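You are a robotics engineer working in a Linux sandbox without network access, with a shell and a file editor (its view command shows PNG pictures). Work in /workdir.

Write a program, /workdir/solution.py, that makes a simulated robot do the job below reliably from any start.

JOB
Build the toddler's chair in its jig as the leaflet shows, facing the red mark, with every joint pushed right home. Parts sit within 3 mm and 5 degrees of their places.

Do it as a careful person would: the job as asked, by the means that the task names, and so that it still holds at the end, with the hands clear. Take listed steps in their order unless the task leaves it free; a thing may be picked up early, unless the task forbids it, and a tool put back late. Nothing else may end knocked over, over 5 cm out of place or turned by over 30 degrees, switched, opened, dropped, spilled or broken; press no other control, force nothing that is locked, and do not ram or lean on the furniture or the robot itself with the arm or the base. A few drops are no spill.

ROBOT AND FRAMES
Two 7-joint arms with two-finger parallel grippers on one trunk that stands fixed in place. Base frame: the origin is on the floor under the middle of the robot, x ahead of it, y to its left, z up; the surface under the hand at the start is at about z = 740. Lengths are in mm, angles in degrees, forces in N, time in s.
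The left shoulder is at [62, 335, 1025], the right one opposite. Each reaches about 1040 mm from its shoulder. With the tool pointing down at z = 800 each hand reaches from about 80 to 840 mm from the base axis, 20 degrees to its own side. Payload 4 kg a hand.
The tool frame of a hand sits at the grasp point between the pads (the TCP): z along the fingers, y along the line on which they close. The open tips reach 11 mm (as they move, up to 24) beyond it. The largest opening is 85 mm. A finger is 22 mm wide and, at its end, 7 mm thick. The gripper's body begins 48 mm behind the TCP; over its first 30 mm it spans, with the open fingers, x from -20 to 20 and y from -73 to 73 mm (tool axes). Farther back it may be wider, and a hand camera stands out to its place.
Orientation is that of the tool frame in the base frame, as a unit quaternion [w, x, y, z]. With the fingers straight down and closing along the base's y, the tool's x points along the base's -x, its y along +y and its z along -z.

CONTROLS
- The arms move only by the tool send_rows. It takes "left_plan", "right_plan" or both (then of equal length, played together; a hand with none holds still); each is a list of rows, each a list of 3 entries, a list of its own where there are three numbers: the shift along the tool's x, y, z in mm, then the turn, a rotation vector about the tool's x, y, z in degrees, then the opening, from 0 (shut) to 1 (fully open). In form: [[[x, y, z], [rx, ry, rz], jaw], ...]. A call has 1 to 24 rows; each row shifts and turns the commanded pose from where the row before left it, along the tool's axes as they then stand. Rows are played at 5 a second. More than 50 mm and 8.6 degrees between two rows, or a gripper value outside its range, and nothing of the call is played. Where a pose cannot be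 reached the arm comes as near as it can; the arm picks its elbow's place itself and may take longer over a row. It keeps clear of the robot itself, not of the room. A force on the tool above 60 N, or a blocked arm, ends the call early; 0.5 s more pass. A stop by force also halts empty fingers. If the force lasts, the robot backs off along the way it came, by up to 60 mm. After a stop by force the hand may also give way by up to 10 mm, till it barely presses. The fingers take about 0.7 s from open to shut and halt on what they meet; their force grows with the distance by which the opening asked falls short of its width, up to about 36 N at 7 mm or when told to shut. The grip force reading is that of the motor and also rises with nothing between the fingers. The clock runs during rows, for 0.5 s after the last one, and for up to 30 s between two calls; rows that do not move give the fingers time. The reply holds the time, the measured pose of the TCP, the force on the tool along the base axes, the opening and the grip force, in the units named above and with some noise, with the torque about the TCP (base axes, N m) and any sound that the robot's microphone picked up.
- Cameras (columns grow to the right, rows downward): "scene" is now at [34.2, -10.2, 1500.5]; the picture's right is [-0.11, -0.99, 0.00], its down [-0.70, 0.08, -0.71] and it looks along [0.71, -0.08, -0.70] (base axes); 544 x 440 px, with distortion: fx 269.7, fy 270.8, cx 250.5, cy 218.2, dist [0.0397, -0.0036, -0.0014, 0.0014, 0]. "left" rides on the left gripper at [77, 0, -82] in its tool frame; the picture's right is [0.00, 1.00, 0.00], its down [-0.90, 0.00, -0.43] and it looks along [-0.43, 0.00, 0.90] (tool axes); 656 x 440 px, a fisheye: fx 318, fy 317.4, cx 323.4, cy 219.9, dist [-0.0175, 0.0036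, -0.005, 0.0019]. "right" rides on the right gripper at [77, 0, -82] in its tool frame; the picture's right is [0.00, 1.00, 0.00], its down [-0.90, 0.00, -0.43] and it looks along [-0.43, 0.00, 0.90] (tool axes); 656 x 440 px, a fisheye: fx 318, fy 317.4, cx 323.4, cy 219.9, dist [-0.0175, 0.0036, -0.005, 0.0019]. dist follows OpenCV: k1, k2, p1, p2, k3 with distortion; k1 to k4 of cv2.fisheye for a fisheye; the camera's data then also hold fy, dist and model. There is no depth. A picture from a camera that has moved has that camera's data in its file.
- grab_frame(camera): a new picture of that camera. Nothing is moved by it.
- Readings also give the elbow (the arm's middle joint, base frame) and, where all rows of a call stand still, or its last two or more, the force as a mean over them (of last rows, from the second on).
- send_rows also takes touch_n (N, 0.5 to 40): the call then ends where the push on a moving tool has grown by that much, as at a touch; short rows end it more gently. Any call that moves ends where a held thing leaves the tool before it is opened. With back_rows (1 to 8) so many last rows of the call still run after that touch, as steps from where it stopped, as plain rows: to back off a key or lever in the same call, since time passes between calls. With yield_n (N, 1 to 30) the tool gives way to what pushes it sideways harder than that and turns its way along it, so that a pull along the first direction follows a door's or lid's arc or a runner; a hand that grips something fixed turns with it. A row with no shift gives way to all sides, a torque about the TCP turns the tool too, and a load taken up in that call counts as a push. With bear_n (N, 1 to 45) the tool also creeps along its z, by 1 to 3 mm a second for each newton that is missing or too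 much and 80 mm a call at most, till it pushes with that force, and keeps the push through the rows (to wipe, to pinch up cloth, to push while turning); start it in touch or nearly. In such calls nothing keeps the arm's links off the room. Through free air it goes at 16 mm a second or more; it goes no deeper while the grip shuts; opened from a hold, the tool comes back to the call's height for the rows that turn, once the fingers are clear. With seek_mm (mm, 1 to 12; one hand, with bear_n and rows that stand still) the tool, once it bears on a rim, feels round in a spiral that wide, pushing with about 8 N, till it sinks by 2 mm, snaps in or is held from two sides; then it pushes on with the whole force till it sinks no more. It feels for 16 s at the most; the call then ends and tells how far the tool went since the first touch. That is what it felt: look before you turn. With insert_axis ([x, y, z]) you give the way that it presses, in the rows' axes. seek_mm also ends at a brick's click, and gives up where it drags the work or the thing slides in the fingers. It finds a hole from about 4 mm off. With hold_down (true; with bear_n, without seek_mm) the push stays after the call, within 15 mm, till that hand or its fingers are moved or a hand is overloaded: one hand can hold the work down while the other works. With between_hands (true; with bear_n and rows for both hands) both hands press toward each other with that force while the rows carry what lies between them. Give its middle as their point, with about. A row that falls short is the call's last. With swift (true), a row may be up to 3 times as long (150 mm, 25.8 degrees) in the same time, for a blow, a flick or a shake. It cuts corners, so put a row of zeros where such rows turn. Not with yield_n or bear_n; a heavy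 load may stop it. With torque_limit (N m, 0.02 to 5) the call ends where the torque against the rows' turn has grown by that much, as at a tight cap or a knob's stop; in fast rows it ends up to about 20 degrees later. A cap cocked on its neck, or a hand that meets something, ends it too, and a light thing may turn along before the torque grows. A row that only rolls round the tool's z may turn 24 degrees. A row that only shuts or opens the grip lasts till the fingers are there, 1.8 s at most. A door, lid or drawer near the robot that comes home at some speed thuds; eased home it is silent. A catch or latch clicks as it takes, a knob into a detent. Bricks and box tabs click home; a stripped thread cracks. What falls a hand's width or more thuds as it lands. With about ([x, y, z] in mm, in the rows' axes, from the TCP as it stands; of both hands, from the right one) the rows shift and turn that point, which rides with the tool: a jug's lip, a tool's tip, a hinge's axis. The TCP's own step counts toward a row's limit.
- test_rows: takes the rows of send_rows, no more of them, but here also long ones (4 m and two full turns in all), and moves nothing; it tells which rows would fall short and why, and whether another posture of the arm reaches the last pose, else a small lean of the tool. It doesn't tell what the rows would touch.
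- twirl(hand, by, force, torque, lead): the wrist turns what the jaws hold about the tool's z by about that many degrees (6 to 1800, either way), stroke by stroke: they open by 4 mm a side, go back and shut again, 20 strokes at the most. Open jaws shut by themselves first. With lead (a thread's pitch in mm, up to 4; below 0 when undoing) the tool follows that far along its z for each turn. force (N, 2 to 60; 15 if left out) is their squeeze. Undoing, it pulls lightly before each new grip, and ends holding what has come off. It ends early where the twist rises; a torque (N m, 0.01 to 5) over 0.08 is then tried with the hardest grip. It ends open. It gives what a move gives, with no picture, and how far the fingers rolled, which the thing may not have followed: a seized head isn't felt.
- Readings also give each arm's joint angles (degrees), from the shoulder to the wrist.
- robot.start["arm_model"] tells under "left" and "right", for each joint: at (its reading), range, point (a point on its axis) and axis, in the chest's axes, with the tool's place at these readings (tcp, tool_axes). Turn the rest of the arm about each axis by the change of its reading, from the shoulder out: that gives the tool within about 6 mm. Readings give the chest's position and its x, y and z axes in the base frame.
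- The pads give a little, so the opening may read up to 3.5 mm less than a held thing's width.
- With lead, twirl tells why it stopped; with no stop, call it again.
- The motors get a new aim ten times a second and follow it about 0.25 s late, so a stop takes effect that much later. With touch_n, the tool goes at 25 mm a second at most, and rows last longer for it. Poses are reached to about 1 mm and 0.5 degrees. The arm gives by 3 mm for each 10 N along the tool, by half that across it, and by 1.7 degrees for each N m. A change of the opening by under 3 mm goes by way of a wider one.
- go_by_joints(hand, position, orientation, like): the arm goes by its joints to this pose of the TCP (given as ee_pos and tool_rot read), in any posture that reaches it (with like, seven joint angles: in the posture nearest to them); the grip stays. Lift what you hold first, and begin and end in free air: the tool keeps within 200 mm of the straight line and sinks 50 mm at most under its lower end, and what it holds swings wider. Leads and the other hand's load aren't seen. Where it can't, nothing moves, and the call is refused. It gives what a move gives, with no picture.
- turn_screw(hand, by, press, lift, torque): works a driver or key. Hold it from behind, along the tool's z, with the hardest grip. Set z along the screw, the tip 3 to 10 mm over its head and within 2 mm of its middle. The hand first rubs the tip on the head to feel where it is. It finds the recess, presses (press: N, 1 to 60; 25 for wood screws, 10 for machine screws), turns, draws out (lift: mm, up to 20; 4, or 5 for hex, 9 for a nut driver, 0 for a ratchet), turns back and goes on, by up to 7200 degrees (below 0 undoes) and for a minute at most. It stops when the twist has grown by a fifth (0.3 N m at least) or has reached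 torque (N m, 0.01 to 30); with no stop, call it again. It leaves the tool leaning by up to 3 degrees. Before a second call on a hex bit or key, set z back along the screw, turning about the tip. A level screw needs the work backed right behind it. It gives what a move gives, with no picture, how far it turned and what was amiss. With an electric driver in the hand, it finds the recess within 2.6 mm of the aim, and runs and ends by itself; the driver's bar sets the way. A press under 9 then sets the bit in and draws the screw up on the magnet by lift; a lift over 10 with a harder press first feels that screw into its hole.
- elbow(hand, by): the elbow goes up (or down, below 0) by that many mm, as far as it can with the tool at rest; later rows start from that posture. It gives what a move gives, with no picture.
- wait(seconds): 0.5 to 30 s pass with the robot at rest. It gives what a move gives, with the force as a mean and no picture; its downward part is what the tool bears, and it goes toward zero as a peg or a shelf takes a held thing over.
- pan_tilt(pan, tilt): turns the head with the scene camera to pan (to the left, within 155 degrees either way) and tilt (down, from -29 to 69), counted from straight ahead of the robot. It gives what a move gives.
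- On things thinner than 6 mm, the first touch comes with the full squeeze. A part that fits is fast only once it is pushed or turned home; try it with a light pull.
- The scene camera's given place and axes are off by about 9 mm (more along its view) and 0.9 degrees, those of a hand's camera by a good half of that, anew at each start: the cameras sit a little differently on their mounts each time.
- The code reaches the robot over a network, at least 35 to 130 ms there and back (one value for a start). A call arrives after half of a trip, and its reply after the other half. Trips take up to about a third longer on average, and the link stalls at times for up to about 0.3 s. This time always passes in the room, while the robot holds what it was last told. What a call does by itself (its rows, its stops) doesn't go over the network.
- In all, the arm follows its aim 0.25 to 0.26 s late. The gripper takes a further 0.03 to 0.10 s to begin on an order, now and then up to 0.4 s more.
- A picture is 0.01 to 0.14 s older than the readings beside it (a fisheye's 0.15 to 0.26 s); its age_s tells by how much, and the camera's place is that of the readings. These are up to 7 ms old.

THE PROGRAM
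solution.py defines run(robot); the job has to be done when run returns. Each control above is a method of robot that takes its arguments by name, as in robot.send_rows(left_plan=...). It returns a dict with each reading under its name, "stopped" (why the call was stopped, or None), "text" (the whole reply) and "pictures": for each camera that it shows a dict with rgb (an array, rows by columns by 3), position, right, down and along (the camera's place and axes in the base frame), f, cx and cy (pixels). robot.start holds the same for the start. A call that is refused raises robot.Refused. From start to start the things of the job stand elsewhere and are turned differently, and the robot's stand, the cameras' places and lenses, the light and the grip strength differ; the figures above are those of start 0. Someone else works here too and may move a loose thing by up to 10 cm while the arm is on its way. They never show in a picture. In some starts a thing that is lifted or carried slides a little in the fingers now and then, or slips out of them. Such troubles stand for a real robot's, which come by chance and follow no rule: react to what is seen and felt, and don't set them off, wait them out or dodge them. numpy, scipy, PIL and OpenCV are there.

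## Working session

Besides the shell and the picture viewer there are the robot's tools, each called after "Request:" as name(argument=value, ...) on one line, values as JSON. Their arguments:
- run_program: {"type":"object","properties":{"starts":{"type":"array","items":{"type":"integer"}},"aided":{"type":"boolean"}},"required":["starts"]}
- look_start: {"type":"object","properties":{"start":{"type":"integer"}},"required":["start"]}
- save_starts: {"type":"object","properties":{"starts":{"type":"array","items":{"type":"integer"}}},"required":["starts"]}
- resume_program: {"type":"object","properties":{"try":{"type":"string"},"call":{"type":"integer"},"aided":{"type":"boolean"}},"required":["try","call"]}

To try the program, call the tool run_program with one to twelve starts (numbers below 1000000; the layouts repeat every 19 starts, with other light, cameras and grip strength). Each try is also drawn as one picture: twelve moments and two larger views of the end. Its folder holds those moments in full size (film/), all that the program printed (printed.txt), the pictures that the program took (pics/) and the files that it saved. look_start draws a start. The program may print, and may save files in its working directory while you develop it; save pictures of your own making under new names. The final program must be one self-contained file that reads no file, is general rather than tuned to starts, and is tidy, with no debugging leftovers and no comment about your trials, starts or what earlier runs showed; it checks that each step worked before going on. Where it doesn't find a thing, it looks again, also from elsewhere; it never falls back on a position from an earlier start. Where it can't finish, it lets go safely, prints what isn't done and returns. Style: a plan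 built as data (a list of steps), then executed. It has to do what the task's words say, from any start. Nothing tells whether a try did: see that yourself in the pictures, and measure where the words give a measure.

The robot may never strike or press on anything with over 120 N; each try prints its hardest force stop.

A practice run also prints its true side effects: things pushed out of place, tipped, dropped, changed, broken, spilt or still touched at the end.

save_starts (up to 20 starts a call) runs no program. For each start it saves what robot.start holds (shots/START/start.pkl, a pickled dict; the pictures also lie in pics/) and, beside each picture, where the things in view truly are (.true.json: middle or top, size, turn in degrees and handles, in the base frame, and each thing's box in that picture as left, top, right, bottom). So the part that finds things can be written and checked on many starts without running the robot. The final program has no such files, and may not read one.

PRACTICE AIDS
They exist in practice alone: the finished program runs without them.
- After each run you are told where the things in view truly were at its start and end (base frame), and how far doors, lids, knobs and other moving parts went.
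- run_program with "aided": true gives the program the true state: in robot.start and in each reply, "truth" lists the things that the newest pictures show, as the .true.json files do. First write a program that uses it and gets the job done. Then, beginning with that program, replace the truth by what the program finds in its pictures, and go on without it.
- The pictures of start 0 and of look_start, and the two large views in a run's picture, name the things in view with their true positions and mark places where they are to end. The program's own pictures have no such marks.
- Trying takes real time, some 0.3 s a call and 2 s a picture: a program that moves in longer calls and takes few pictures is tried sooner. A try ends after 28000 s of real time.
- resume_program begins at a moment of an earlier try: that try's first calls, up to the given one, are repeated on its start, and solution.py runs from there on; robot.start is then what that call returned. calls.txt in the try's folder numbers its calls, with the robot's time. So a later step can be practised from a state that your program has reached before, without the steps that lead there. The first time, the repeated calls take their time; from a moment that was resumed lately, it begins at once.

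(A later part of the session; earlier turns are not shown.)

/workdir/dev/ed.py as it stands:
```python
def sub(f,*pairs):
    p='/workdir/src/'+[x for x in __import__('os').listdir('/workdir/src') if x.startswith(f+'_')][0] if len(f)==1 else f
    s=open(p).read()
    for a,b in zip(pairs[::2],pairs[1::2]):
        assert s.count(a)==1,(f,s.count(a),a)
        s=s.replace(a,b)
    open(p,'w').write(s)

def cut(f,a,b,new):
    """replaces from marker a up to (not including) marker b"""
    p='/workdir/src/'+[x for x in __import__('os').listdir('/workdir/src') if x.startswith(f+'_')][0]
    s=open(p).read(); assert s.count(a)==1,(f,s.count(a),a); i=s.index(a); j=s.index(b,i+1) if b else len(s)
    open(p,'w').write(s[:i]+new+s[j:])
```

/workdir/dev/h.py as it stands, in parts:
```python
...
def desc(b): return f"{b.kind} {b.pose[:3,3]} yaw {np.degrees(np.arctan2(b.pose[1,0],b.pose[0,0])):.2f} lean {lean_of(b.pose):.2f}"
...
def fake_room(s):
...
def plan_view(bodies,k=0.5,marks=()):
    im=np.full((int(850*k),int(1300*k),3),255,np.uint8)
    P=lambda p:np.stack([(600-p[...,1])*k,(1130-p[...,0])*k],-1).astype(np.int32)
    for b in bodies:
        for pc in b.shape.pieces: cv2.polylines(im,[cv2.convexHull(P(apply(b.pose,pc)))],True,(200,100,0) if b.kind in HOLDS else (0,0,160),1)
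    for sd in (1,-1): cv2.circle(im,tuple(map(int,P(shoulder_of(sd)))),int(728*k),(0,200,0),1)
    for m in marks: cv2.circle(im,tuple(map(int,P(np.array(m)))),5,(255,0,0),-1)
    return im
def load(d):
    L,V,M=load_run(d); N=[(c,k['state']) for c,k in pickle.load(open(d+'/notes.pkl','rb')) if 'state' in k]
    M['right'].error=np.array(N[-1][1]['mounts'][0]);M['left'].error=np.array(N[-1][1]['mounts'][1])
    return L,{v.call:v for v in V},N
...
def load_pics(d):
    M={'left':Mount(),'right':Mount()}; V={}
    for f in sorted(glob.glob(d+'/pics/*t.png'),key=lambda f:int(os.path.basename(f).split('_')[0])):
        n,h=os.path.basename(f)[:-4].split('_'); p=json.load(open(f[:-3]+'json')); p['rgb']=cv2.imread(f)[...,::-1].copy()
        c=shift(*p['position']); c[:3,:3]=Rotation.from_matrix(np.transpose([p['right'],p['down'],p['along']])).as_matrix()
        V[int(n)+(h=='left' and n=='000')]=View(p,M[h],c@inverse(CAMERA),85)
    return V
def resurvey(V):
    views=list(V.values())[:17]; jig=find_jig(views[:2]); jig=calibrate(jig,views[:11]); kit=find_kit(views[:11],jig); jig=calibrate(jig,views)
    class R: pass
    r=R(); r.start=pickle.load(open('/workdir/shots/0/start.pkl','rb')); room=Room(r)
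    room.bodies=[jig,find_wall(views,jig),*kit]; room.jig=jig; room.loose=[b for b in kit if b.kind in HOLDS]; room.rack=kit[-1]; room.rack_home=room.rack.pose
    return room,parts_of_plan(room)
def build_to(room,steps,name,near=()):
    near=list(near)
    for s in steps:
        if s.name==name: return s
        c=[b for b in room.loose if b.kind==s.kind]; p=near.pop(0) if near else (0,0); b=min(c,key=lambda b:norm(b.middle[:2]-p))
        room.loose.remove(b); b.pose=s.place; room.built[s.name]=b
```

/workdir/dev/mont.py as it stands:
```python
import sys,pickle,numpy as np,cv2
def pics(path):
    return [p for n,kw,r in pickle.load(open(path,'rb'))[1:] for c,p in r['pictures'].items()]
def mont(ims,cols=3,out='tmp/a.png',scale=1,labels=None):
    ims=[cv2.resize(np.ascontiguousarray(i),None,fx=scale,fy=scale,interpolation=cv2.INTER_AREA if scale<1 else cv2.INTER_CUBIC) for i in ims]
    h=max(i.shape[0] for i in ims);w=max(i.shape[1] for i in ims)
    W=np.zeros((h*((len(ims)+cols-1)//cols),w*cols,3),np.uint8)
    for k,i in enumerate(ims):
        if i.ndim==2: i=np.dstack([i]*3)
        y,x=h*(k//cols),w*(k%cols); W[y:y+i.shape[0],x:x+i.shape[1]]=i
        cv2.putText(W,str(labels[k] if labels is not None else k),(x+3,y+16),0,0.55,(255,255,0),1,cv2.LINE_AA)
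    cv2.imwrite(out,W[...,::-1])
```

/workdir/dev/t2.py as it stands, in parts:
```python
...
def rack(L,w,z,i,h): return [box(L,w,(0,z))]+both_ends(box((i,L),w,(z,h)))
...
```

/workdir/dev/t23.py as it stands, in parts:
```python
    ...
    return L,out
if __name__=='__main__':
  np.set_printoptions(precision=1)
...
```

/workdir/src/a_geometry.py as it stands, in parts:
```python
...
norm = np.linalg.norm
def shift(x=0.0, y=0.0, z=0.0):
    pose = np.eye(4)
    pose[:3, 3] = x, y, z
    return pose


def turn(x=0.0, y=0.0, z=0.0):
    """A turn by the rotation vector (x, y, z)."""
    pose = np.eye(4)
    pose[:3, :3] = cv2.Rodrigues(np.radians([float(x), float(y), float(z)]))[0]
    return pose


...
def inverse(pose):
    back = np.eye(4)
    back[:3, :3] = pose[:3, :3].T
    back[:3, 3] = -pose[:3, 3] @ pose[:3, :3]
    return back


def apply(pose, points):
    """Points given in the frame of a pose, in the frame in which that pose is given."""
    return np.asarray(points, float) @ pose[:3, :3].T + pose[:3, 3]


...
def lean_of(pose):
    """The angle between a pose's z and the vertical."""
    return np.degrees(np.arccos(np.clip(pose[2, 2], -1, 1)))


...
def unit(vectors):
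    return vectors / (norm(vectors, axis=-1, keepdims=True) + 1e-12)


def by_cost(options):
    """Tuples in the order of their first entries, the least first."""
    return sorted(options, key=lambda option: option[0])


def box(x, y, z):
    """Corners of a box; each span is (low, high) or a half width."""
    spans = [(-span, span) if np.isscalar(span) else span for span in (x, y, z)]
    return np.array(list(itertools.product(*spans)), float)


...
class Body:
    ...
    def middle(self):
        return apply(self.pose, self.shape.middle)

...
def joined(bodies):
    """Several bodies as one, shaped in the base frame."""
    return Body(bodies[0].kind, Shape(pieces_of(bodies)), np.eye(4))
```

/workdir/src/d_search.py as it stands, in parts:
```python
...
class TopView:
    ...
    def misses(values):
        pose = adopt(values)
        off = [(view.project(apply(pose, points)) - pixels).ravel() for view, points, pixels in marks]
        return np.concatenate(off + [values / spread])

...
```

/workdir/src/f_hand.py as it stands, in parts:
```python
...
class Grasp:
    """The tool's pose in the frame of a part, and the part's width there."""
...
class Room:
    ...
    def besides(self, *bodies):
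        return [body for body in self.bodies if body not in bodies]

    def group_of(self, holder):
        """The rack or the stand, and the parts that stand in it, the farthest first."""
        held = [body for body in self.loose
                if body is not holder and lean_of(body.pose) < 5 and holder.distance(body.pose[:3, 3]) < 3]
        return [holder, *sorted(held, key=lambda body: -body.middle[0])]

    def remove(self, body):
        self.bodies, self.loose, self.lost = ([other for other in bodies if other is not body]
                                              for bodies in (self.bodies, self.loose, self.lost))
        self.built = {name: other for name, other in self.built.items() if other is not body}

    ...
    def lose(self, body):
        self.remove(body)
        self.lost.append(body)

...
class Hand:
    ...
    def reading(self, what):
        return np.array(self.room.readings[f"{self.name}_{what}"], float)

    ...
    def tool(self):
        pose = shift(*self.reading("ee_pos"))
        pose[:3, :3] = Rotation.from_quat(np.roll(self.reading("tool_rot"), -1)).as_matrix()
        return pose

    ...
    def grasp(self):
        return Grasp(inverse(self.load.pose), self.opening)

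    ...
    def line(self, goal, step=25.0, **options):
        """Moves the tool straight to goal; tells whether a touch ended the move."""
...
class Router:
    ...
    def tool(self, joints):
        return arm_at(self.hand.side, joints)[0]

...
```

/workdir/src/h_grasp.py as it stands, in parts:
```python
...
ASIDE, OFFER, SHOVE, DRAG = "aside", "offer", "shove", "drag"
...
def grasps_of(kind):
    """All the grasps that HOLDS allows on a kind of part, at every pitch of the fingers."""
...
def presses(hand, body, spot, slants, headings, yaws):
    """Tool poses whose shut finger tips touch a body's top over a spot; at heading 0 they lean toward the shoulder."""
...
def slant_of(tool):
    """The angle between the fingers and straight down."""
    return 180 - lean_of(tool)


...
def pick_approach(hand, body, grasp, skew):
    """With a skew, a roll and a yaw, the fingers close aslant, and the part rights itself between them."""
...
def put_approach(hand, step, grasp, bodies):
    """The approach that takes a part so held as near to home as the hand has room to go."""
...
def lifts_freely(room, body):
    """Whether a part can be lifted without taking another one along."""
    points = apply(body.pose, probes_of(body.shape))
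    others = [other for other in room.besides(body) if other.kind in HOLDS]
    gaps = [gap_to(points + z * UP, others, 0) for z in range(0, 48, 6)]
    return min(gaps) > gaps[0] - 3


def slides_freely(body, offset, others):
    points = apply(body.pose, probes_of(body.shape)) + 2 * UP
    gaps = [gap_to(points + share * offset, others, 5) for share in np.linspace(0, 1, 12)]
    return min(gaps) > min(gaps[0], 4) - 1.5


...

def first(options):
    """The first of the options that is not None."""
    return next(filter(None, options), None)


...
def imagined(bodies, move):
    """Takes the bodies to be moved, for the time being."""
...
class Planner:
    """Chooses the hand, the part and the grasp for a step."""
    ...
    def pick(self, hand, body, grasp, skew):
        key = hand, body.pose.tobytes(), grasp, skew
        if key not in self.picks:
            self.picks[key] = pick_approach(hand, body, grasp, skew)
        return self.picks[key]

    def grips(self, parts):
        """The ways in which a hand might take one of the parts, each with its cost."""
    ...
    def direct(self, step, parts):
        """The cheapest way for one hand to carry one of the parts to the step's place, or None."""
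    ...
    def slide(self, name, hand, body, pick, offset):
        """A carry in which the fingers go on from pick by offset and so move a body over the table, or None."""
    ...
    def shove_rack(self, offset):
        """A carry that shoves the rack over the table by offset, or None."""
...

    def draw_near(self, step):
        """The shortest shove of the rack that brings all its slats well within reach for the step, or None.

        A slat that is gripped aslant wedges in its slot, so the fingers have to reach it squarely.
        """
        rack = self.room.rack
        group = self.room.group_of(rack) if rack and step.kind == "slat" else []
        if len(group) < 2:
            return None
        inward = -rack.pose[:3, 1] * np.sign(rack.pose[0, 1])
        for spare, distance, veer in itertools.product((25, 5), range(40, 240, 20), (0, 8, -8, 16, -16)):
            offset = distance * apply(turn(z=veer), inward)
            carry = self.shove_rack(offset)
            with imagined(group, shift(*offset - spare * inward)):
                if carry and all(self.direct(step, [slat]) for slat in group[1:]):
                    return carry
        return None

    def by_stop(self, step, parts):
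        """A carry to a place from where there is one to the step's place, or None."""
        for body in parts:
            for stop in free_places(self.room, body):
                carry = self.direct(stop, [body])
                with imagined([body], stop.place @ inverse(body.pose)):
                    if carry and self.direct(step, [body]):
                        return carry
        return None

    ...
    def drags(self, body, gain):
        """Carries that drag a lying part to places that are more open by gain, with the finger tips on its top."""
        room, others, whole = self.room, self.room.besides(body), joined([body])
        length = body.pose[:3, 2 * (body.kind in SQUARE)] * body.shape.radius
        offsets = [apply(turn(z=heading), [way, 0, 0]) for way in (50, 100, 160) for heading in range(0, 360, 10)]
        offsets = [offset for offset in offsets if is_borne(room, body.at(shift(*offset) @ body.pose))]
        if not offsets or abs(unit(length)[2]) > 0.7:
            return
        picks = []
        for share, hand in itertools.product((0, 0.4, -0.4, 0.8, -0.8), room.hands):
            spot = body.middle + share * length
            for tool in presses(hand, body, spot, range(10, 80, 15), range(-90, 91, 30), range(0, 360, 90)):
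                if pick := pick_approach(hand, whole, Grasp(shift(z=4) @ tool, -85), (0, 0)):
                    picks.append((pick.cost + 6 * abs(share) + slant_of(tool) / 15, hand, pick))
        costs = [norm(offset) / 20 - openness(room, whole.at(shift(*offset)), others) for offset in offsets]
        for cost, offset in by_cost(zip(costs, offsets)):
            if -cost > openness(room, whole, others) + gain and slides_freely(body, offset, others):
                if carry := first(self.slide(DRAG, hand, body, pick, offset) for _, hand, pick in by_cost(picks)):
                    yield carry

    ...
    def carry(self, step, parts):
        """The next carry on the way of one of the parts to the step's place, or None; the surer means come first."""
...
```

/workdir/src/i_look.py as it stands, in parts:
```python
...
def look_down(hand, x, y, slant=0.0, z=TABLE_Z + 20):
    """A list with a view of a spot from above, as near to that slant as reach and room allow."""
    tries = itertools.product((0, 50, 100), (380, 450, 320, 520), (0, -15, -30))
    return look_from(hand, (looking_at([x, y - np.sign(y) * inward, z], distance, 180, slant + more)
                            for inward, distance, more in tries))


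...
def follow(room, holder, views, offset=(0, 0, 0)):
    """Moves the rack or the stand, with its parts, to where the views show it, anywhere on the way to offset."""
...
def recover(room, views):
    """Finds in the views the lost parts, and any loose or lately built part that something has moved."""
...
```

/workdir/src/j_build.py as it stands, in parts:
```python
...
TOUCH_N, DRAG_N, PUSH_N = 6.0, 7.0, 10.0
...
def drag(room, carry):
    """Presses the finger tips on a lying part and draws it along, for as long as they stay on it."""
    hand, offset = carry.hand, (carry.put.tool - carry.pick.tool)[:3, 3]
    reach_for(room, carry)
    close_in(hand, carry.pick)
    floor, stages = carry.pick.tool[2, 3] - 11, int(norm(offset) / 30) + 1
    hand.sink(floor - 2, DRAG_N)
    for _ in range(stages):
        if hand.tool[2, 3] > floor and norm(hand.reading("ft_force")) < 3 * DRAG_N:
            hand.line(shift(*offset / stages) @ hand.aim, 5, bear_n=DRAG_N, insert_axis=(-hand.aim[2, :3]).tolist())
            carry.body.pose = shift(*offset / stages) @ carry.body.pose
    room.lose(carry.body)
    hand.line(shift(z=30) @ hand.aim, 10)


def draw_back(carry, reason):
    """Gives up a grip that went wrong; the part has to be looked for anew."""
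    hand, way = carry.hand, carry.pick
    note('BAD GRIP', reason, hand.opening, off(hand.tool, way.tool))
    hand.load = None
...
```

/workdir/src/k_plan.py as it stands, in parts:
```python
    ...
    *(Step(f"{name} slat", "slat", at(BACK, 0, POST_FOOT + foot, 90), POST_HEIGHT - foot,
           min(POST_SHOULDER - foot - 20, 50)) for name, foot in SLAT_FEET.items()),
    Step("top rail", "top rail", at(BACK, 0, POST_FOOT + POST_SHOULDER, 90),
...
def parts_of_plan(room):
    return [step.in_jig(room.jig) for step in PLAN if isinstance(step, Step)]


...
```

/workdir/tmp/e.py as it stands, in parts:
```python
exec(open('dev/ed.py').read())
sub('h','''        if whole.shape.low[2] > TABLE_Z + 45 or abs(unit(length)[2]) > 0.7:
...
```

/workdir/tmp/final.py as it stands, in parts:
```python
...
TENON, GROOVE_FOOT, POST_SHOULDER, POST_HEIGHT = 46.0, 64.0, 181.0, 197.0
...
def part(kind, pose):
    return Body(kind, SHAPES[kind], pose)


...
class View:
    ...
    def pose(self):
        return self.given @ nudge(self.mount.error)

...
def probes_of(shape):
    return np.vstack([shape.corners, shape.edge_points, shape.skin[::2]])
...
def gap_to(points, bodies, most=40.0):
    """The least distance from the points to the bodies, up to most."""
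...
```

View /workdir/tmp/a.png

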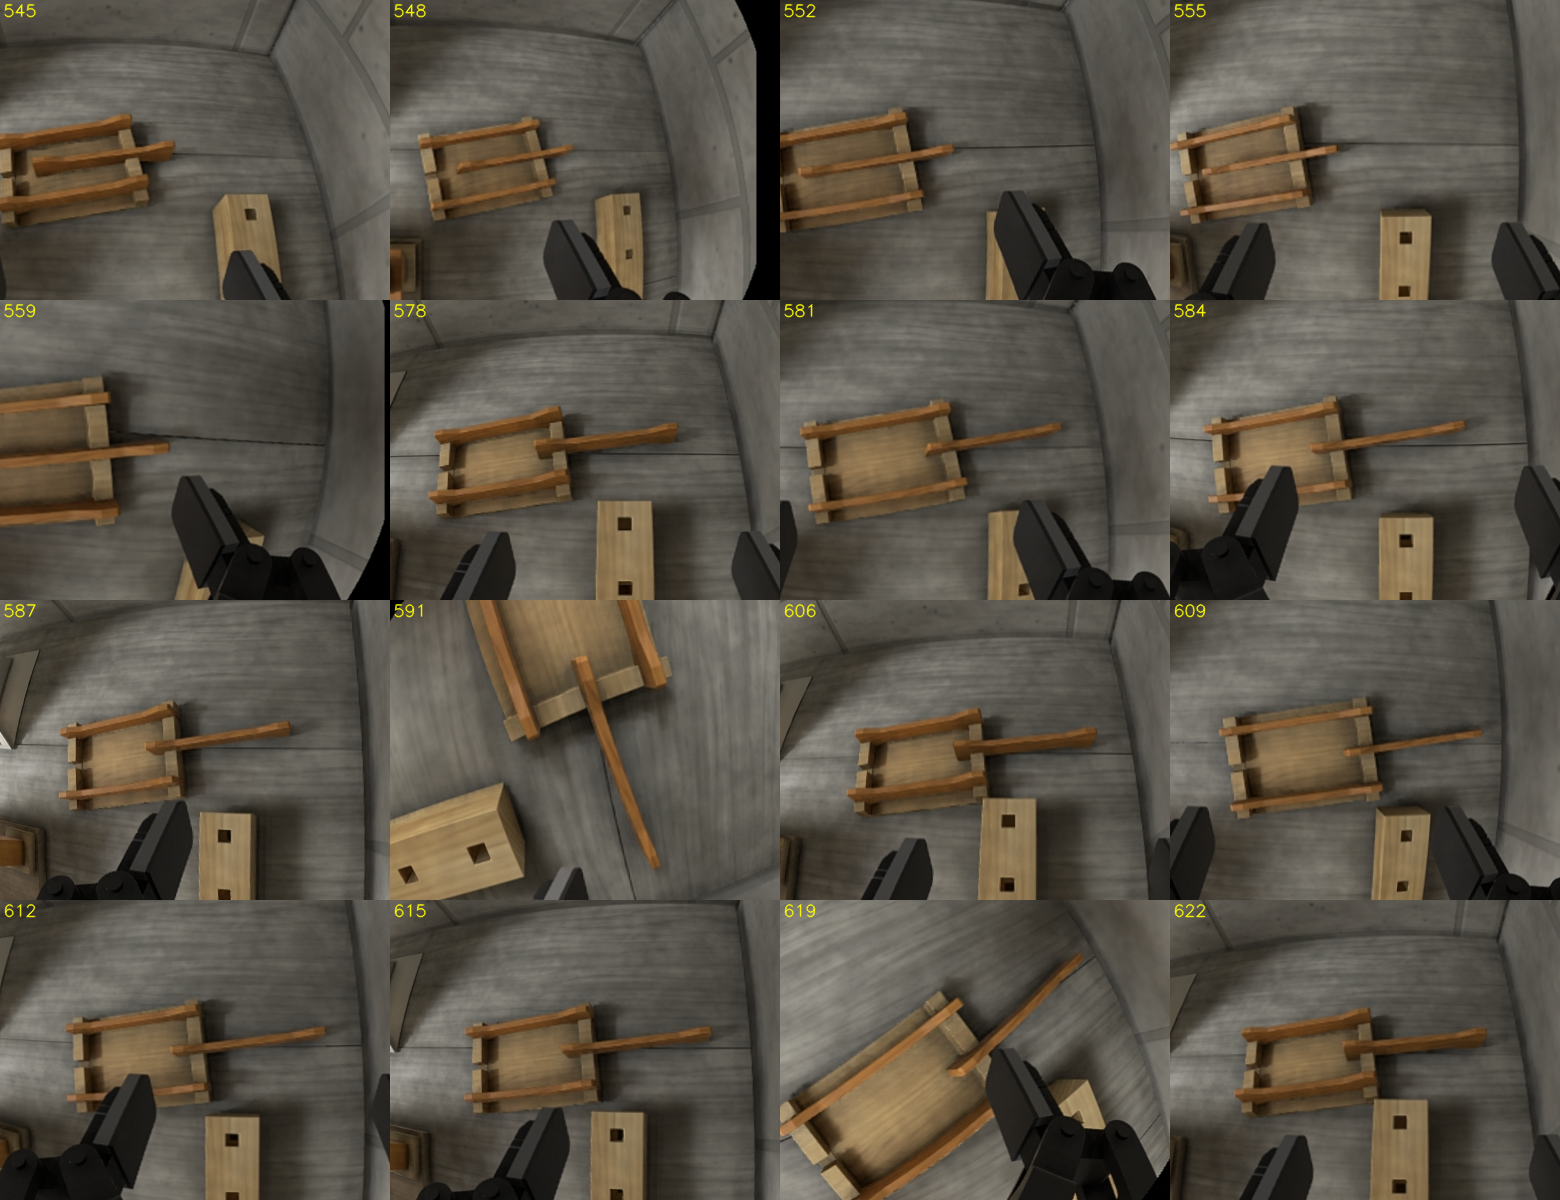

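```bash
cd /workdir; export OMP_NUM_THREADS=1; cat dev/t44.py; cat > dev/t50.py <<'E'
exec(open('dev/h.py').read())
def truth_off(b): return ''
V=load_pics('runs/035_start60'); room,steps=resurvey(V); st=build_to(room,steps,'lowest slat')
S=[b for b in room.loose if b.kind=='slat']; b=sorted(S,key=lambda b:b.middle[0])[1]; room.lose(b)
views=[V[c] for c in (545,548,552,555)]
follow(room,room.rack,views); recover(room,views)
print([desc(b) for b in room.group_of(room.rack)],[desc(b) for b in room.bodies if b.kind in('stand','top rail','jig')])
pickle.dump([(b.kind,b.pose,b in room.loose) for b in room.bodies],open('tmp/s60.pkl','wb'))
P=Planner(room); rack=room.rack; group=room.group_of(rack); inward = -rack.pose[:3, 1] * np.sign(rack.pose[0, 1])
for distance in range(40,200,20):
  for veer in (0,8,-8,16,-16,-24,-32):
    offset = distance * apply(turn(z=veer), inward); c=P.shove_rack(offset); f=slides_freely(joined(group),offset,room.besides(*group))
    with imagined(group, shift(*offset - 5 * inward)):
        if f: print(distance,veer,f,bool(c),[bool(P.direct(st,[s])) for s in group[1:]])
mont([plan_view(room.bodies,0.8)],1)
E
time python dev/t50.py
```

```text
exec(open('dev/h.py').read())
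for n in range(int(sys.argv[1]),int(sys.argv[2])):
    room,st,d,tilt=drop_case(n,sys.argv[3:] or None); room.rack=None; seq=[]; t=time.time(); m=d.middle
    for i in range(6):
        k=Planner(room).carry(st,[d])
        seq.append(k and (k.step.name if k.step.name!=st.name else 'direct')+('' if k.body is d else '*')+('~' if any(k.skew) else ''))
        if not k or k.step.name in (st.name,OFFER): break
        k.body.pose=k.step.place
    print(n,st.name,np.round(m-room.jig.middle),round(tilt),seq,round(time.time()-t),flush=True)
rack rack [ 1.4   0.12 -0.   -0.   -0.    0.01] [0.72, 2046.65] 755 275
FOUND slat [ 875.71 -265.61  762.95] [ 10.84 -44.79  -4.4 ] lean 3 [0.8, 543.69] 
['rack [ 866.33 -220.78  740.  ] yaw -79.70 lean 0.00', 'slat [ 909.82 -213.05  748.  ] yaw -79.76 lean 0.00', 'slat [ 875.9  -264.77  743.62] yaw 99.66 lean 2.57', 'slat [ 822.92 -228.57  748.  ] yaw -79.72 lean 0.00'] ['jig [630.81   6.33 738.36] yaw -0.07 lean 0.00', 'stand [ 691.65 -429.98  740.  ] yaw -0.03 lean 0.00', 'top rail [857.  306.5 740. ] yaw 88.81 lean 0.00']
40 0 True True [False, False, False]
40 8 True True [False, False, False]
40 -8 True True [False, False, False]
40 16 True True [False, False, False]
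40 -16 True True [False, False, False]
40 -24 True True [False, False, False]
60 0 True True [False, False, False]
60 8 True True [False, False, False]
60 -8 True True [False, False, False]
60 16 True True [False, False, False]
60 -16 True True [False, False, False]
80 0 True True [False, False, False]
80 8 True True [False, False, False]
80 -8 True True [False, False, False]
80 16 True True [False, False, False]
100 0 True True [False, False, False]
100 8 True True [False, False, False]
100 -8 True True [False, False, False]
100 16 True True [False, False, False]
120 0 True True [False, False, False]
120 8 True True [False, False, False]
120 -8 True True [False, False, False]
140 0 True True [False, False, False]
140 8 True True [False, False, False]
160 0 True True [False, False, False]
180 0 True True [False, False, False]
real	1m33.010s
user	1m30.162s
sys	0m3.094s
```

View /workdir/tmp/a.png

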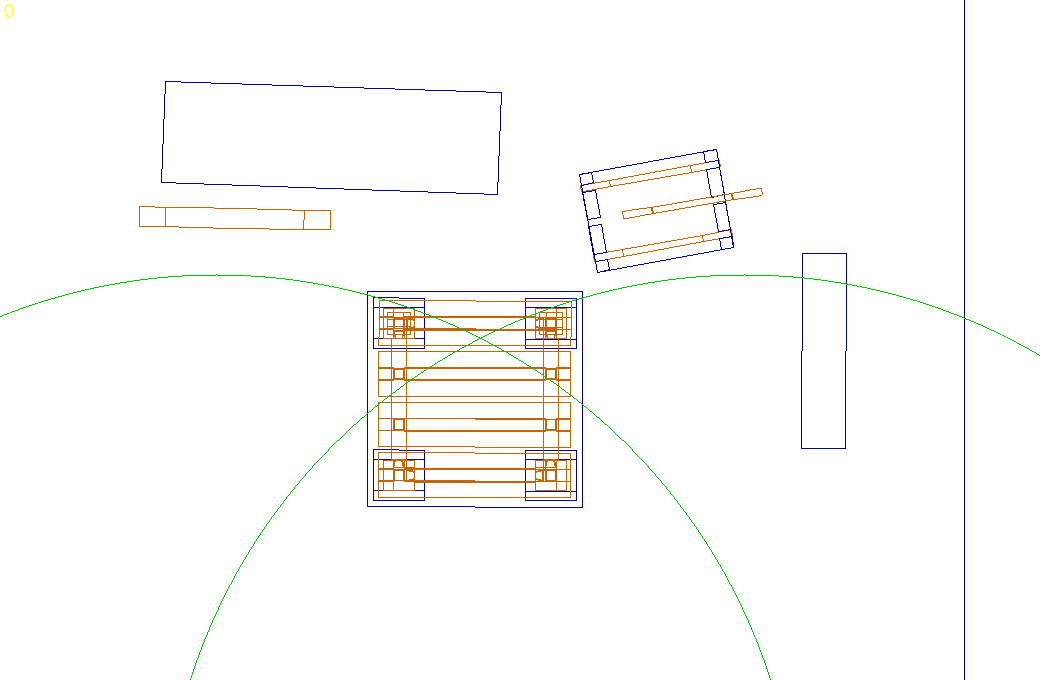

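```bash
cd /workdir; export OMP_NUM_THREADS=1; cat > dev/t51.py <<'E'
exec(open('dev/h.py').read())
room,steps=fake_room(3); bs=pickle.load(open('tmp/s60.pkl','rb'))
room.bodies=[part(a,p) for a,p,l in bs]; room.loose=[b for b,x in zip(room.bodies,bs) if x[2]]; room.jig=room.bodies[0]; room.rack=[b for b in room.bodies if b.kind=='rack'][0]
st=[s for s in parts_of_plan(room) if s.kind=='slat'][0]
P=Planner(room); rack=room.rack; group=room.group_of(rack); inward = -rack.pose[:3, 1] * np.sign(rack.pose[0, 1])
with imagined(group, shift(*175 * inward)):
    for s in group[1:]:
        G=list(P.grips([s])); ok=[g for g in G if P.pick(*g[1:])]
        print(s.middle,lifts_freely(room,s),len(G),len(ok),sum(bool(P.put(g[1],same,g[3],s)) for g in ok for same in st.alike), sorted({round(slant_of(s.pose@g[3].pose)) for g in ok}))
for e in (50,60,70,80,97):
    s2=replace(st,early=e); print(e,sorted({(h.name,round(slant_of(w.tool)),round(w.tool[2,3]-(same.place@g.pose)[2,3])) for h in room.hands for same in s2.alike for g in grasps_of('slat') if slant_of(same.place@g.pose)<95 and (w:=put_approach(h,same,g,room.bodies))}))
E
time python dev/t51.py | cut -c1-700
```

```text
[ 737.64 -244.36  767.35] True 776 201 0 [0, 7, 8, 15, 22, 30, 37, 45]
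[ 703.53 -296.92  762.95] True 776 146 0 [3, 5, 10, 13, 17, 20, 25, 32, 40, 47]
[ 650.74 -259.87  767.35] True 776 247 0 [0, 7, 8, 15, 22, 23, 30, 37, 45, 52]
50 [('left', 90, 38), ('right', 90, 38)]
60 [('left', 45, 57), ('left', 90, 38), ('right', 90, 38)]
70 [('left', 45, 57), ('left', 45, 70), ('left', 52, 63), ('left', 90, 38), ('right', 45, 70), ('right', 53, 63), ('right', 90, 38)]
80 [('left', 45, 57), ('left', 45, 70), ('left', 45, 76), ('left', 52, 63), ('left', 52, 76), ('left', 90, 38), ('right', 45, 70), ('right', 45, 76), ('right', 53, 63), ('right', 53, 76), ('right', 90, 38)]
97 [('left', 45, 57), ('left', 45, 70), ('left', 45, 76), ('left', 45, 82), ('left', 52, 63), ('left', 52, 76), ('left', 52, 82), ('left', 52, 88), ('left', 52, 95), ('left', 90, 38), ('right', 45, 70), ('right', 45, 76), ('right', 45, 82), ('right', 53, 63), ('right', 53, 76), ('right', 53, 82), ('right', 53, 88), ('right', 53, 95), ('right', 90, 38)]
real	1m12.780s
user	1m12.542s
sys	0m0.164s
```

```bash
cd /workdir; export OMP_NUM_THREADS=1; cat dev/ed.py; cat > dev/t52.py <<'E'
exec(open('dev/h.py').read())
def note(*a,**k): pass
def shifted(room,b,d):
    """slat slid along its slot by d, tilted as it would lie"""
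    a=abs(d); tilt,dz=(0,0) if a<16 else (2.6,-4.4) if a<125 else (2.8,-4)
    b.pose=b.pose@shift(d,0,dz)@turn(y=tilt*np.sign(d))
def simulate(room,steps,first_name):
    out=[]; names=[s.name for s in steps]
    for st in steps[names.index(first_name):]:
        for i in range(6):
            k=Planner(room).carry(st,[b for b in room.loose if b.kind==st.kind])
            if not k: return out+['STUCK '+st.name]
            if k.step.name==SHOVE:
                move=k.step.place@inverse(room.rack.pose); out.append(f'shove{norm(move[:3,3]):.0f}')
                for b in room.group_of(room.rack): b.pose=move@b.pose
            elif k.step.name in (st.name,OFFER):
                out.append('offer' if k.step.name==OFFER else f'{k.hand.name[0]}{k.put.tool[2,3]-(k.step.place@k.grasp.pose)[2,3]:.0f}'+'~'*any(k.skew))
                k.body.pose=st.place; room.loose.remove(k.body); room.built[st.name]=k.body; break
            else: out.append(k.step.name.upper()); k.body.pose=k.step.place
        else: return out+['LOOP '+st.name]
    offset=room.rack_home[:3,3]-room.rack.pose[:3,3]
    if norm(offset)>25: out.append('back' if Planner(room).shove_rack(offset) else 'NOBACK')
    return out
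if __name__=='__main__':
  for n in range(int(sys.argv[1]),int(sys.argv[2])):
    s=n%19; g=np.random.default_rng(n); room,steps=fake_room(s); room.rack=[b for b in room.bodies if b.kind=='rack'][0]; room.rack_home=room.rack.pose
    build_to(room,steps,'lowest slat'); i=d=0; t=time.time()
    if n>=19: i,d=g.integers(3),g.choice([-1,1])*g.uniform(25,100); shifted(room,room.group_of(room.rack)[1+i],d)
    print(n,s,np.round(room.jig.middle[:2]),np.round(room.rack.middle[:2]),i,round(d),*simulate(room,steps,'lowest slat'),round(time.time()-t),'s',flush=True)
E
python - <<'E'
exec(open('dev/ed.py').read())
sub('k','min(POST_SHOULDER - foot - 20, 50)','min(POST_SHOULDER - foot - 20, 78)')
E
(python dev/t52.py 0 10 > tmp/o1.txt &  python dev/t52.py 10 19 > tmp/o2.txt; wait); cat tmp/o1.txt tmp/o2.txt
```

```text
def sub(f,*pairs):
    p='/workdir/src/'+[x for x in __import__('os').listdir('/workdir/src') if x.startswith(f+'_')][0] if len(f)==1 else f
    s=open(p).read()
    for a,b in zip(pairs[::2],pairs[1::2]):
        assert s.count(a)==1,(f,s.count(a),a)
        s=s.replace(a,b)
    open(p,'w').write(s)

def cut(f,a,b,new):
    """replaces from marker a up to (not including) marker b"""
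    p='/workdir/src/'+[x for x in __import__('os').listdir('/workdir/src') if x.startswith(f+'_')][0]
    s=open(p).read(); assert s.count(a)==1,(f,s.count(a),a); i=s.index(a); j=s.index(b,i+1) if b else len(s)
    open(p,'w').write(s[:i]+new+s[j:])
0 0 [580. -45.] [ 796. -272.] 0 0 r32 shove80 r0 r0 l0~ back 11 s
1 1 [579.   5.] [ 812. -291.] 0 0 r13 shove120 r5 r0 l0~ back 15 s
2 2 [530.   5.] [ 754. -274.] 0 0 r0 r0 shove40 r0 l0 back 4 s
3 3 [630.   5.] [ 865. -221.] 0 0 shove220 r70 r32 r0 ASIDE l0 back 47 s
4 4 [530.   5.] [ 801. -243.] 0 0 r0 shove100 r0 r0 l0 back 7 s
5 5 [530. 105.] [ 765. -160.] 0 0 r32 shove80 r0 r0 l0 back 13 s
6 6 [580. -45.] [ 780. -315.] 0 0 r32 shove80 r0 r0 l0~ back 13 s
7 7 [530. 105.] [ 720. -136.] 0 0 r32 r0 r0 l0 7 s
8 8 [531.   5.] [ 706. -245.] 0 0 r0 r0 r0 l0 5 s
9 9 [530.   5.] [ 709. -262.] 0 0 r0 r0 r0 l0 5 s
10 10 [580.   5.] [ 851. -230.] 0 0 r32 r0 shove40 r0 l0~ back 7 s
11 11 [579.   5.] [ 787. -260.] 0 0 r32 r5 shove60 r0 l0~ back 8 s
12 12 [530. 105.] [ 723. -183.] 0 0 r32 r0 r0 l0 7 s
13 13 [580. 105.] [891. -62.] 0 0 r51 r46 shove60 r0 l0 back 4 s
14 14 [630.   5.] [ 829. -272.] 0 0 r70 shove120 r32 r0 ASIDE l0 back 32 s
15 15 [580. -45.] [ 820. -319.] 0 0 r13 shove120 r0 r0 l0~ back 13 s
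16 16 [530.   5.] [ 715. -267.] 0 0 r0 r0 r0 l0 4 s
17 17 [530.   5.] [ 730. -265.] 0 0 r0 r0 r0 l0 4 s
18 18 [530.   5.] [ 707. -270.] 0 0 r0 r0 r0 l0 4 s
```

```bash
cd /workdir; export OMP_NUM_THREADS=1; (timeout 560 python dev/t52.py 19 48 > tmp/o1.txt &  timeout 560 python dev/t52.py 48 76 > tmp/o2.txt; wait); cat tmp/o1.txt tmp/o2.txt
```

```text
19 0 [580. -45.] [ 796. -272.] 1 -94 r32 DRAG r0 shove80 r0 l0~ back 15 s
20 1 [579.   5.] [ 812. -291.] 2 -60 r32 shove120 r5 r0 l0~ back 15 s
21 2 [530.   5.] [ 754. -274.] 0 70 r0 r0 shove40 r0 l0 back 4 s
22 3 [630.   5.] [ 865. -221.] 2 -40 DRAG DRAG DRAG DRAG DRAG DRAG LOOP lowest slat 81 s
23 4 [530.   5.] [ 801. -243.] 0 73 r0 shove100 r0 r0 l0 back 7 s
24 5 [530. 105.] [ 765. -160.] 1 -55 r32 shove80 r0 r0 l0 back 13 s
25 6 [580. -45.] [ 780. -315.] 1 -25 r32 r0 shove80 r0 l0~ back 10 s
26 7 [530. 105.] [ 720. -136.] 2 -43 r32 r0 r0 l0 7 s
27 8 [531.   5.] [ 706. -245.] 0 49 r0 r0 r0 l0 5 s
28 9 [530.   5.] [ 709. -262.] 1 91 r0 r0 r0 l0 4 s
29 10 [580.   5.] [ 851. -230.] 2 -63 r32 r5 shove40 r0 l0~ back 6 s
30 11 [579.   5.] [ 787. -260.] 0 -57 r32 r5 DRAG DRAG DRAG DRAG DRAG DRAG LOOP highest slat 32 s
31 12 [530. 105.] [ 723. -183.] 1 30 r32 r0 r0 l0 8 s
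32 13 [580. 105.] [891. -62.] 2 -68 r51 r46 shove60 r0 l0 back 5 s
33 14 [630.   5.] [ 829. -272.] 2 -68 offer shove120 r32 r0 ASIDE l0 back 42 s
34 15 [580. -45.] [ 820. -319.] 0 -90 r13 DRAG shove120 r0 r0 l0~ back 20 s
35 16 [530.   5.] [ 715. -267.] 0 -59 r0 r0 r0 l0 4 s
36 17 [530.   5.] [ 730. -265.] 1 -55 r0 r0 r0 l0 4 s
37 18 [530.   5.] [ 707. -270.] 0 75 r0 r0 r0 l0 4 s
38 0 [580. -45.] [ 796. -272.] 0 -44 r32 shove80 r0 r0 l0~ back 10 s
39 1 [579.   5.] [ 812. -291.] 2 65 r32 shove120 r5 r0 l0~ back 14 s
40 2 [530.   5.] [ 754. -274.] 1 77 r0 r0 shove40 r0 l0 back 4 s
41 3 [630.   5.] [ 865. -221.] 1 83 DRAG shove220 r70 r32 DRAG DRAG DRAG offer ASIDE l0 back 75 s
42 4 [530.   5.] [ 801. -243.] 0 58 r0 shove100 r0 r0 l0 back 8 s
43 5 [530. 105.] [ 765. -160.] 1 28 r32 shove80 r0 r0 l0 back 14 s
44 6 [580. -45.] [ 780. -315.] 2 -44 r32 shove80 r0 r0 l0~ back 13 s
45 7 [530. 105.] [ 720. -136.] 2 65 r32 r0 r0 l0 7 s
46 8 [531.   5.] [ 706. -245.] 1 31 r0 r0 r0 l0 5 s
47 9 [530.   5.] [ 709. -262.] 0 82 r0 r0 r0 l0 4 s
48 10 [580.   5.] [ 851. -230.] 0 -70 r32 r0 shove40 r0 l0~ back 7 s
49 11 [579.   5.] [ 787. -260.] 0 -69 r32 r5 DRAG DRAG DRAG DRAG DRAG DRAG LOOP highest slat 30 s
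50 12 [530. 105.] [ 723. -183.] 2 88 r32 r0 r0 l0 5 s
51 13 [580. 105.] [891. -62.] 1 48 r51 DRAG DRAG DRAG DRAG DRAG DRAG LOOP middle slat 66 s
52 14 [630.   5.] [ 829. -272.] 2 68 r70 shove120 r32 r0 ASIDE l0 back 34 s
53 15 [580. -45.] [ 820. -319.] 2 -79 r32 shove120 r0 r0 l0~ back 13 s
54 16 [530.   5.] [ 715. -267.] 0 -64 r0 r0 r0 l0 4 s
55 17 [530.   5.] [ 730. -265.] 2 90 r0 r0 r0 l0 4 s
56 18 [530.   5.] [ 707. -270.] 1 26 r0 r0 r0 l0 5 s
57 0 [580. -45.] [ 796. -272.] 0 60 r32 shove80 r0 r0 l0~ back 10 s
58 1 [579.   5.] [ 812. -291.] 1 -91 r13 STUCK middle slat 12 s
59 2 [530.   5.] [ 754. -274.] 2 87 r0 r0 shove40 r0 l0 back 4 s
60 3 [630.   5.] [ 865. -221.] 0 -27 DRAG DRAG shove200 r70 r32 DRAG DRAG offer ASIDE l0 back 128 s
61 4 [530.   5.] [ 801. -243.] 1 -83 r0 shove100 r0 r0 l0 back 7 s
62 5 [530. 105.] [ 765. -160.] 1 81 r32 r0 shove80 r0 l0 back 9 s
63 6 [580. -45.] [ 780. -315.] 1 99 r32 r0 shove80 r0 l0~ back 10 s
64 7 [530. 105.] [ 720. -136.] 1 64 r32 r0 r0 l0 6 s
65 8 [531.   5.] [ 706. -245.] 0 -64 r0 r0 r0 l0 4 s
66 9 [530.   5.] [ 709. -262.] 2 77 r0 r0 r0 l0 5 s
67 10 [580.   5.] [ 851. -230.] 2 -35 r32 r0 shove40 r0 l0~ back 6 s
68 11 [579.   5.] [ 787. -260.] 1 -89 r32 r0 shove60 r0 l0~ back 7 s
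69 12 [530. 105.] [ 723. -183.] 0 65 r32 r0 r0 l0 6 s
70 13 [580. 105.] [891. -62.] 1 -79 r51 r14 shove60 r0 l0 back 5 s
71 14 [630.   5.] [ 829. -272.] 2 -65 offer shove120 r32 r0 ASIDE l0 back 43 s
72 15 [580. -45.] [ 820. -319.] 2 26 r38 shove120 r0 r0 l0~ back 13 s
73 16 [530.   5.] [ 715. -267.] 2 -48 r0 r0 r0 l0 4 s
74 17 [530.   5.] [ 730. -265.] 0 64 r0 r0 r0 l0 4 s
75 18 [530.   5.] [ 707. -270.] 1 -36 r0 r0 r0 l0 5 s
```

```bash
cd /workdir; export OMP_NUM_THREADS=1; cat > dev/t53.py <<'E'
__name__='x'
exec(open('dev/t52.py').read())
for s,i,d,gone in ((3,2,-40,0),(11,0,-57,2),(13,1,48,1),(1,1,-91,1),(3,0,-27,0)):
    room,steps=fake_room(s); rack=room.rack=[b for b in room.bodies if b.kind=='rack'][0]; build_to(room,steps,'lowest slat'); shifted(room,room.group_of(rack)[1+i],d)
    S=[x for x in steps if x.kind=='slat']
    for st in S[:gone]:
        b=min([b for b in room.loose if b.kind=='slat'],key=lambda b:b.middle[0]); b.pose=st.place; room.loose.remove(b)
    st=S[gone]; P=Planner(room); group=room.group_of(rack); inward = -rack.pose[:3, 1] * np.sign(rack.pose[0, 1]); print('==',s,[b.middle-rack.middle for b in group[1:]])
    for distance in (40,60,100,140,200):
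      o=[]
      for veer in (0,16,-16,35,-35):
        offset = distance * apply(turn(z=veer), inward); c=P.shove_rack(offset); f=slides_freely(joined(group),offset,room.besides(*group))
        with imagined(group, shift(*offset - 5 * inward)):
            if f: o.append(f"{veer}:{'S' if c else '-'}"+''.join(str(int(bool(P.direct(st,[s])))) for s in group[1:]))
      print(distance,*o)
E
time python dev/t53.py
```

```text
== 3 [array([43.28,  7.77, 15.35]), array([-0.01,  0.1 , 15.35]), array([-50.63,  32.33,  10.93])]
40
60 35:S000
100 35:S000
140
200
== 11 [array([ 39.02, -61.32,  10.93])]
40
60
100
140
200
== 13 [array([ 40.82, -16.22,  15.35]), array([17.87, 45.65, 10.93])]
40 0:-11 16:-11 -16:-01 35:-11 -35:-01
60 0:-11 16:-11 -16:-11 35:-11 -35:-01
100 16:-11 35:-11
140
200
== 1 [array([44.22,  2.28, 15.35])]
40
60
100
140
200
== 3 [array([38.23, 35.19, 10.93]), array([-0.01,  0.1 , 15.35]), array([-43.27,  -7.88,  15.35])]
40 0:S000 16:S000 -16:S000 35:S000
60 0:S000 16:S000 -16:S000 35:S000
100 0:S001 16:S000 35:S000
140 16:S001
200
real	0m28.958s
user	0m26.757s
sys	0m2.136s
```

```bash
cd /workdir; export OMP_NUM_THREADS=1; python - <<'E'
exec(open('dev/ed.py').read())
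sub('f','''        held = [body for body in self.loose
                if body is not holder and lean_of(body.pose) < 5 and holder.distance(body.pose[:3, 3]) < 3]
''','''        held = [body for body in self.loose if body is not holder and lean_of(body.pose) < 8
                and holder.distance(apply(body.pose, box(0.7 * body.shape.high[0], 0, 0))).min() < 3]
''')
cut('h','    def draw_near(self, step):','    def by_stop(','''    def drag_rack(self, offset):
        """A carry that drags the rack over the table by offset, or None."""
        room, group = self.room, self.room.group_of(self.room.rack)
        whole, spots = joined(group), room.rack.middle + np.outer([44, 22, 0], unit(offset))
        rests = tip_rests(room, whole, spots) if slides_freely(whole, offset, room.besides(*group)) else []
        return first(self.slide(DRAG, hand, room.rack, pick, offset) for _, hand, pick in rests)

    def draw_near(self, step):
        """The shortest move of the rack that brings all its slats within reach for the step, or else one; or None.

        A slat that is gripped aslant wedges in its slot, so the fingers have to reach it squarely.
        """
        rack = self.room.rack
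        group = self.room.group_of(rack) if rack and step.kind == "slat" else []
        if len(group) < 2:
            return None
        inward = -rack.pose[:3, 1] * np.sign(rack.pose[0, 1])
        narrow, wide = (0, 8, -8, 16, -16), (0, 12, -12, 24, -24, 40, -40, 60, -60)
        for move, enough, spare, veers in ((self.shove_rack, all, 25, narrow), (self.shove_rack, all, 5, narrow),
                                           (self.shove_rack, any, 8, wide), (self.drag_rack, any, 8, wide)):
            for distance, veer in itertools.product(range(40, 240, 20), veers):
                offset = distance * apply(turn(z=veer), inward)
                carry = move(offset)
                with imagined(group, shift(*offset - spare * inward)):
                    if carry and enough(self.direct(step, [slat]) for slat in group[1:]):
                        return carry
        return None

''')
sub('h','''def first(options):''','''def tip_rests(room, whole, spots):
    """The hands and approaches that set the shut finger tips on a body's top at one of the spots, the easiest first."""
    rests = []
    for spot, hand in itertools.product(spots, room.hands):
        for tool in presses(hand, whole, spot, range(10, 80, 15), range(-90, 91, 30), range(0, 360, 90)):
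            if pick := pick_approach(hand, whole, Grasp(shift(z=4) @ tool, -85), (0, 0)):
                rests.append((pick.cost + (norm(spot - spots[0]) + slant_of(tool)) / 15, hand, pick))
    return by_cost(rests)


def first(options):''',
'''        picks = []
        for share, hand in itertools.product((0, 0.4, -0.4, 0.8, -0.8), room.hands):
            spot = body.middle + share * length
            for tool in presses(hand, body, spot, range(10, 80, 15), range(-90, 91, 30), range(0, 360, 90)):
                if pick := pick_approach(hand, whole, Grasp(shift(z=4) @ tool, -85), (0, 0)):
                    picks.append((pick.cost + 6 * abs(share) + slant_of(tool) / 15, hand, pick))
''','''        rests = tip_rests(room, whole, body.middle + np.outer([0, 0.4, -0.4, 0.8, -0.8], length))
''','for _, hand, pick in by_cost(picks)):','for _, hand, pick in rests):')
sub('j','''    for _ in range(stages):
        if hand.tool[2, 3] > floor and norm(hand.reading("ft_force")) < 3 * DRAG_N:
            hand.line(shift(*offset / stages) @ hand.aim, 5, bear_n=DRAG_N, insert_axis=(-hand.aim[2, :3]).tolist())
            carry.body.pose = shift(*offset / stages) @ carry.body.pose
    room.lose(carry.body)
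    hand.line(shift(z=30) @ hand.aim, 10)
''','''    for _ in range(stages):
        if hand.tool[2, 3] > floor and norm(hand.reading("ft_force")) < 3 * DRAG_N:
            hand.line(shift(*offset / stages) @ hand.aim, 5, bear_n=DRAG_N, insert_axis=(-hand.aim[2, :3]).tolist())
    gone = (hand.aim - carry.pick.tool)[:3, 3] * [1, 1, 0]
    room.misses.append(carry.pick.tool)
    if carry.body is not room.rack:
        carry.body.pose = shift(*gone) @ carry.body.pose
        room.lose(carry.body)
    hand.line(shift(z=30) @ hand.aim, 10)
    if carry.body is room.rack:
        follow(room, room.rack, look_down(hand, *(room.rack.middle + gone)[:2], -15), gone)
''')
s=open('dev/t52.py').read()
s=s.replace("if n>=19: i,d=g.integers(3),g.choice([-1,1])*g.uniform(25,100); shifted(room,room.group_of(room.rack)[1+i],d)","""while n>=19:
        i,d=g.integers(3),g.choice([-1,1])*g.uniform(25,100); b=room.group_of(room.rack)[1+i]; p=b.pose; shifted(room,b,d)
        if gap_to(apply(b.pose,probes_of(b.shape)),room.besides(b,room.rack))>4: break
        b.pose=p""").replace("for n in range(int(sys.argv[1]),int(sys.argv[2])):","for n in (range(int(sys.argv[1]),int(sys.argv[2])) if len(sys.argv)==3 else map(int,sys.argv[1:])):")
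open('dev/t52.py','w').write(s)
E
(timeout 560 python dev/t52.py 19 22 30 34 41 > tmp/o1.txt &  timeout 560 python dev/t52.py 49 51 58 60 > tmp/o2.txt; wait); cat tmp/o1.txt tmp/o2.txt
```

```text
19 0 [580. -45.] [ 796. -272.] 1 -30 r32 shove80 r0 r0 l0~ back 12 s
22 3 [630.   5.] [ 865. -221.] 2 -40 DRAG DRAG DRAG DRAG DRAG DRAG LOOP lowest slat 160 s
30 11 [579.   5.] [ 787. -260.] 0 90 r32 r5 shove60 r0 l0~ back 8 s
34 15 [580. -45.] [ 820. -319.] 0 -90 r13 shove120 r0 r0 l0~ back 13 s
41 3 [630.   5.] [ 865. -221.] 1 83 DRAG shove220 r70 r32 DRAG DRAG DRAG offer ASIDE l0 back 101 s
49 11 [579.   5.] [ 787. -260.] 2 26 r32 r5 shove60 r0 l0~ back 9 s
51 13 [580. 105.] [891. -62.] 1 48 r51 DRAG DRAG DRAG r23 DRAG DRAG r0 l0 NOBACK 40 s
58 1 [579.   5.] [ 812. -291.] 1 -91 r13 shove40 r0 shove80 r0 l0~ back 24 s
60 3 [630.   5.] [ 865. -221.] 0 -27 shove120 r70 shove80 r32 r0 ASIDE l0 back 98 s
```

```bash
cd /workdir; export OMP_NUM_THREADS=1; python - <<'E'
s=open('dev/t52.py').read()
s=s.replace("if k.step.name==SHOVE:","if k.body is room.rack:").replace("f'shove{norm","f'{k.step.name}{norm")
open('dev/t52.py','w').write(s)
E
(timeout 560 python dev/t52.py 41 76 77 78 79 80 81 82 > tmp/o1.txt &  timeout 560 python dev/t52.py 51 86 87 89 90 91 108 109 127 128 > tmp/o2.txt; wait); cat tmp/o1.txt tmp/o2.txt
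```

```text
41 3 [630.   5.] [ 865. -221.] 1 83 DRAG shove220 r70 r32 DRAG DRAG DRAG offer ASIDE l0 back 101 s
76 0 [580. -45.] [ 796. -272.] 1 99 r32 r27 shove80 r0 l0~ back 7 s
77 1 [579.   5.] [ 812. -291.] 0 66 r13 shove60 r5 STUCK highest slat 27 s
78 2 [530.   5.] [ 754. -274.] 0 88 r0 r0 shove40 r0 l0 back 5 s
79 3 [630.   5.] [ 865. -221.] 0 30 shove120 r70 shove40 r32 shove60 r20 ASIDE l0 back 166 s
80 4 [530.   5.] [ 801. -243.] 2 26 r0 shove100 r0 r0 l0 back 8 s
81 5 [530. 105.] [ 765. -160.] 0 -41 r32 shove80 r0 r0 l0 back 14 s
82 6 [580. -45.] [ 780. -315.] 2 89 r13 shove80 r0 r0 l0~ back 13 s
51 13 [580. 105.] [891. -62.] 1 48 r51 drag40 r23 r14 l0 back 19 s
86 10 [580.   5.] [ 851. -230.] 2 38 r32 r0 shove40 r0 l0~ back 6 s
87 11 [579.   5.] [ 787. -260.] 1 84 r32 r0 shove60 r0 l0~ back 7 s
89 13 [580. 105.] [891. -62.] 2 83 drag140 r51 r23 r0 l0 back 18 s
90 14 [630.   5.] [ 829. -272.] 1 -76 r70 STUCK middle slat 22 s
91 15 [580. -45.] [ 820. -319.] 2 -93 r13 shove120 r0 r0 l0~ back 13 s
108 13 [580. 105.] [891. -62.] 0 72 r51 r46 shove100 r0 l0 NOBACK 7 s
109 14 [630.   5.] [ 829. -272.] 1 88 r70 shove60 r36 shove60 r0 ASIDE l0 back 38 s
127 13 [580. 105.] [891. -62.] 1 -41 r51 r18 shove60 r0 l0 back 5 s
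128 14 [630.   5.] [ 829. -272.] 2 60 r70 shove120 r32 r0 ASIDE l0 back 34 s
```

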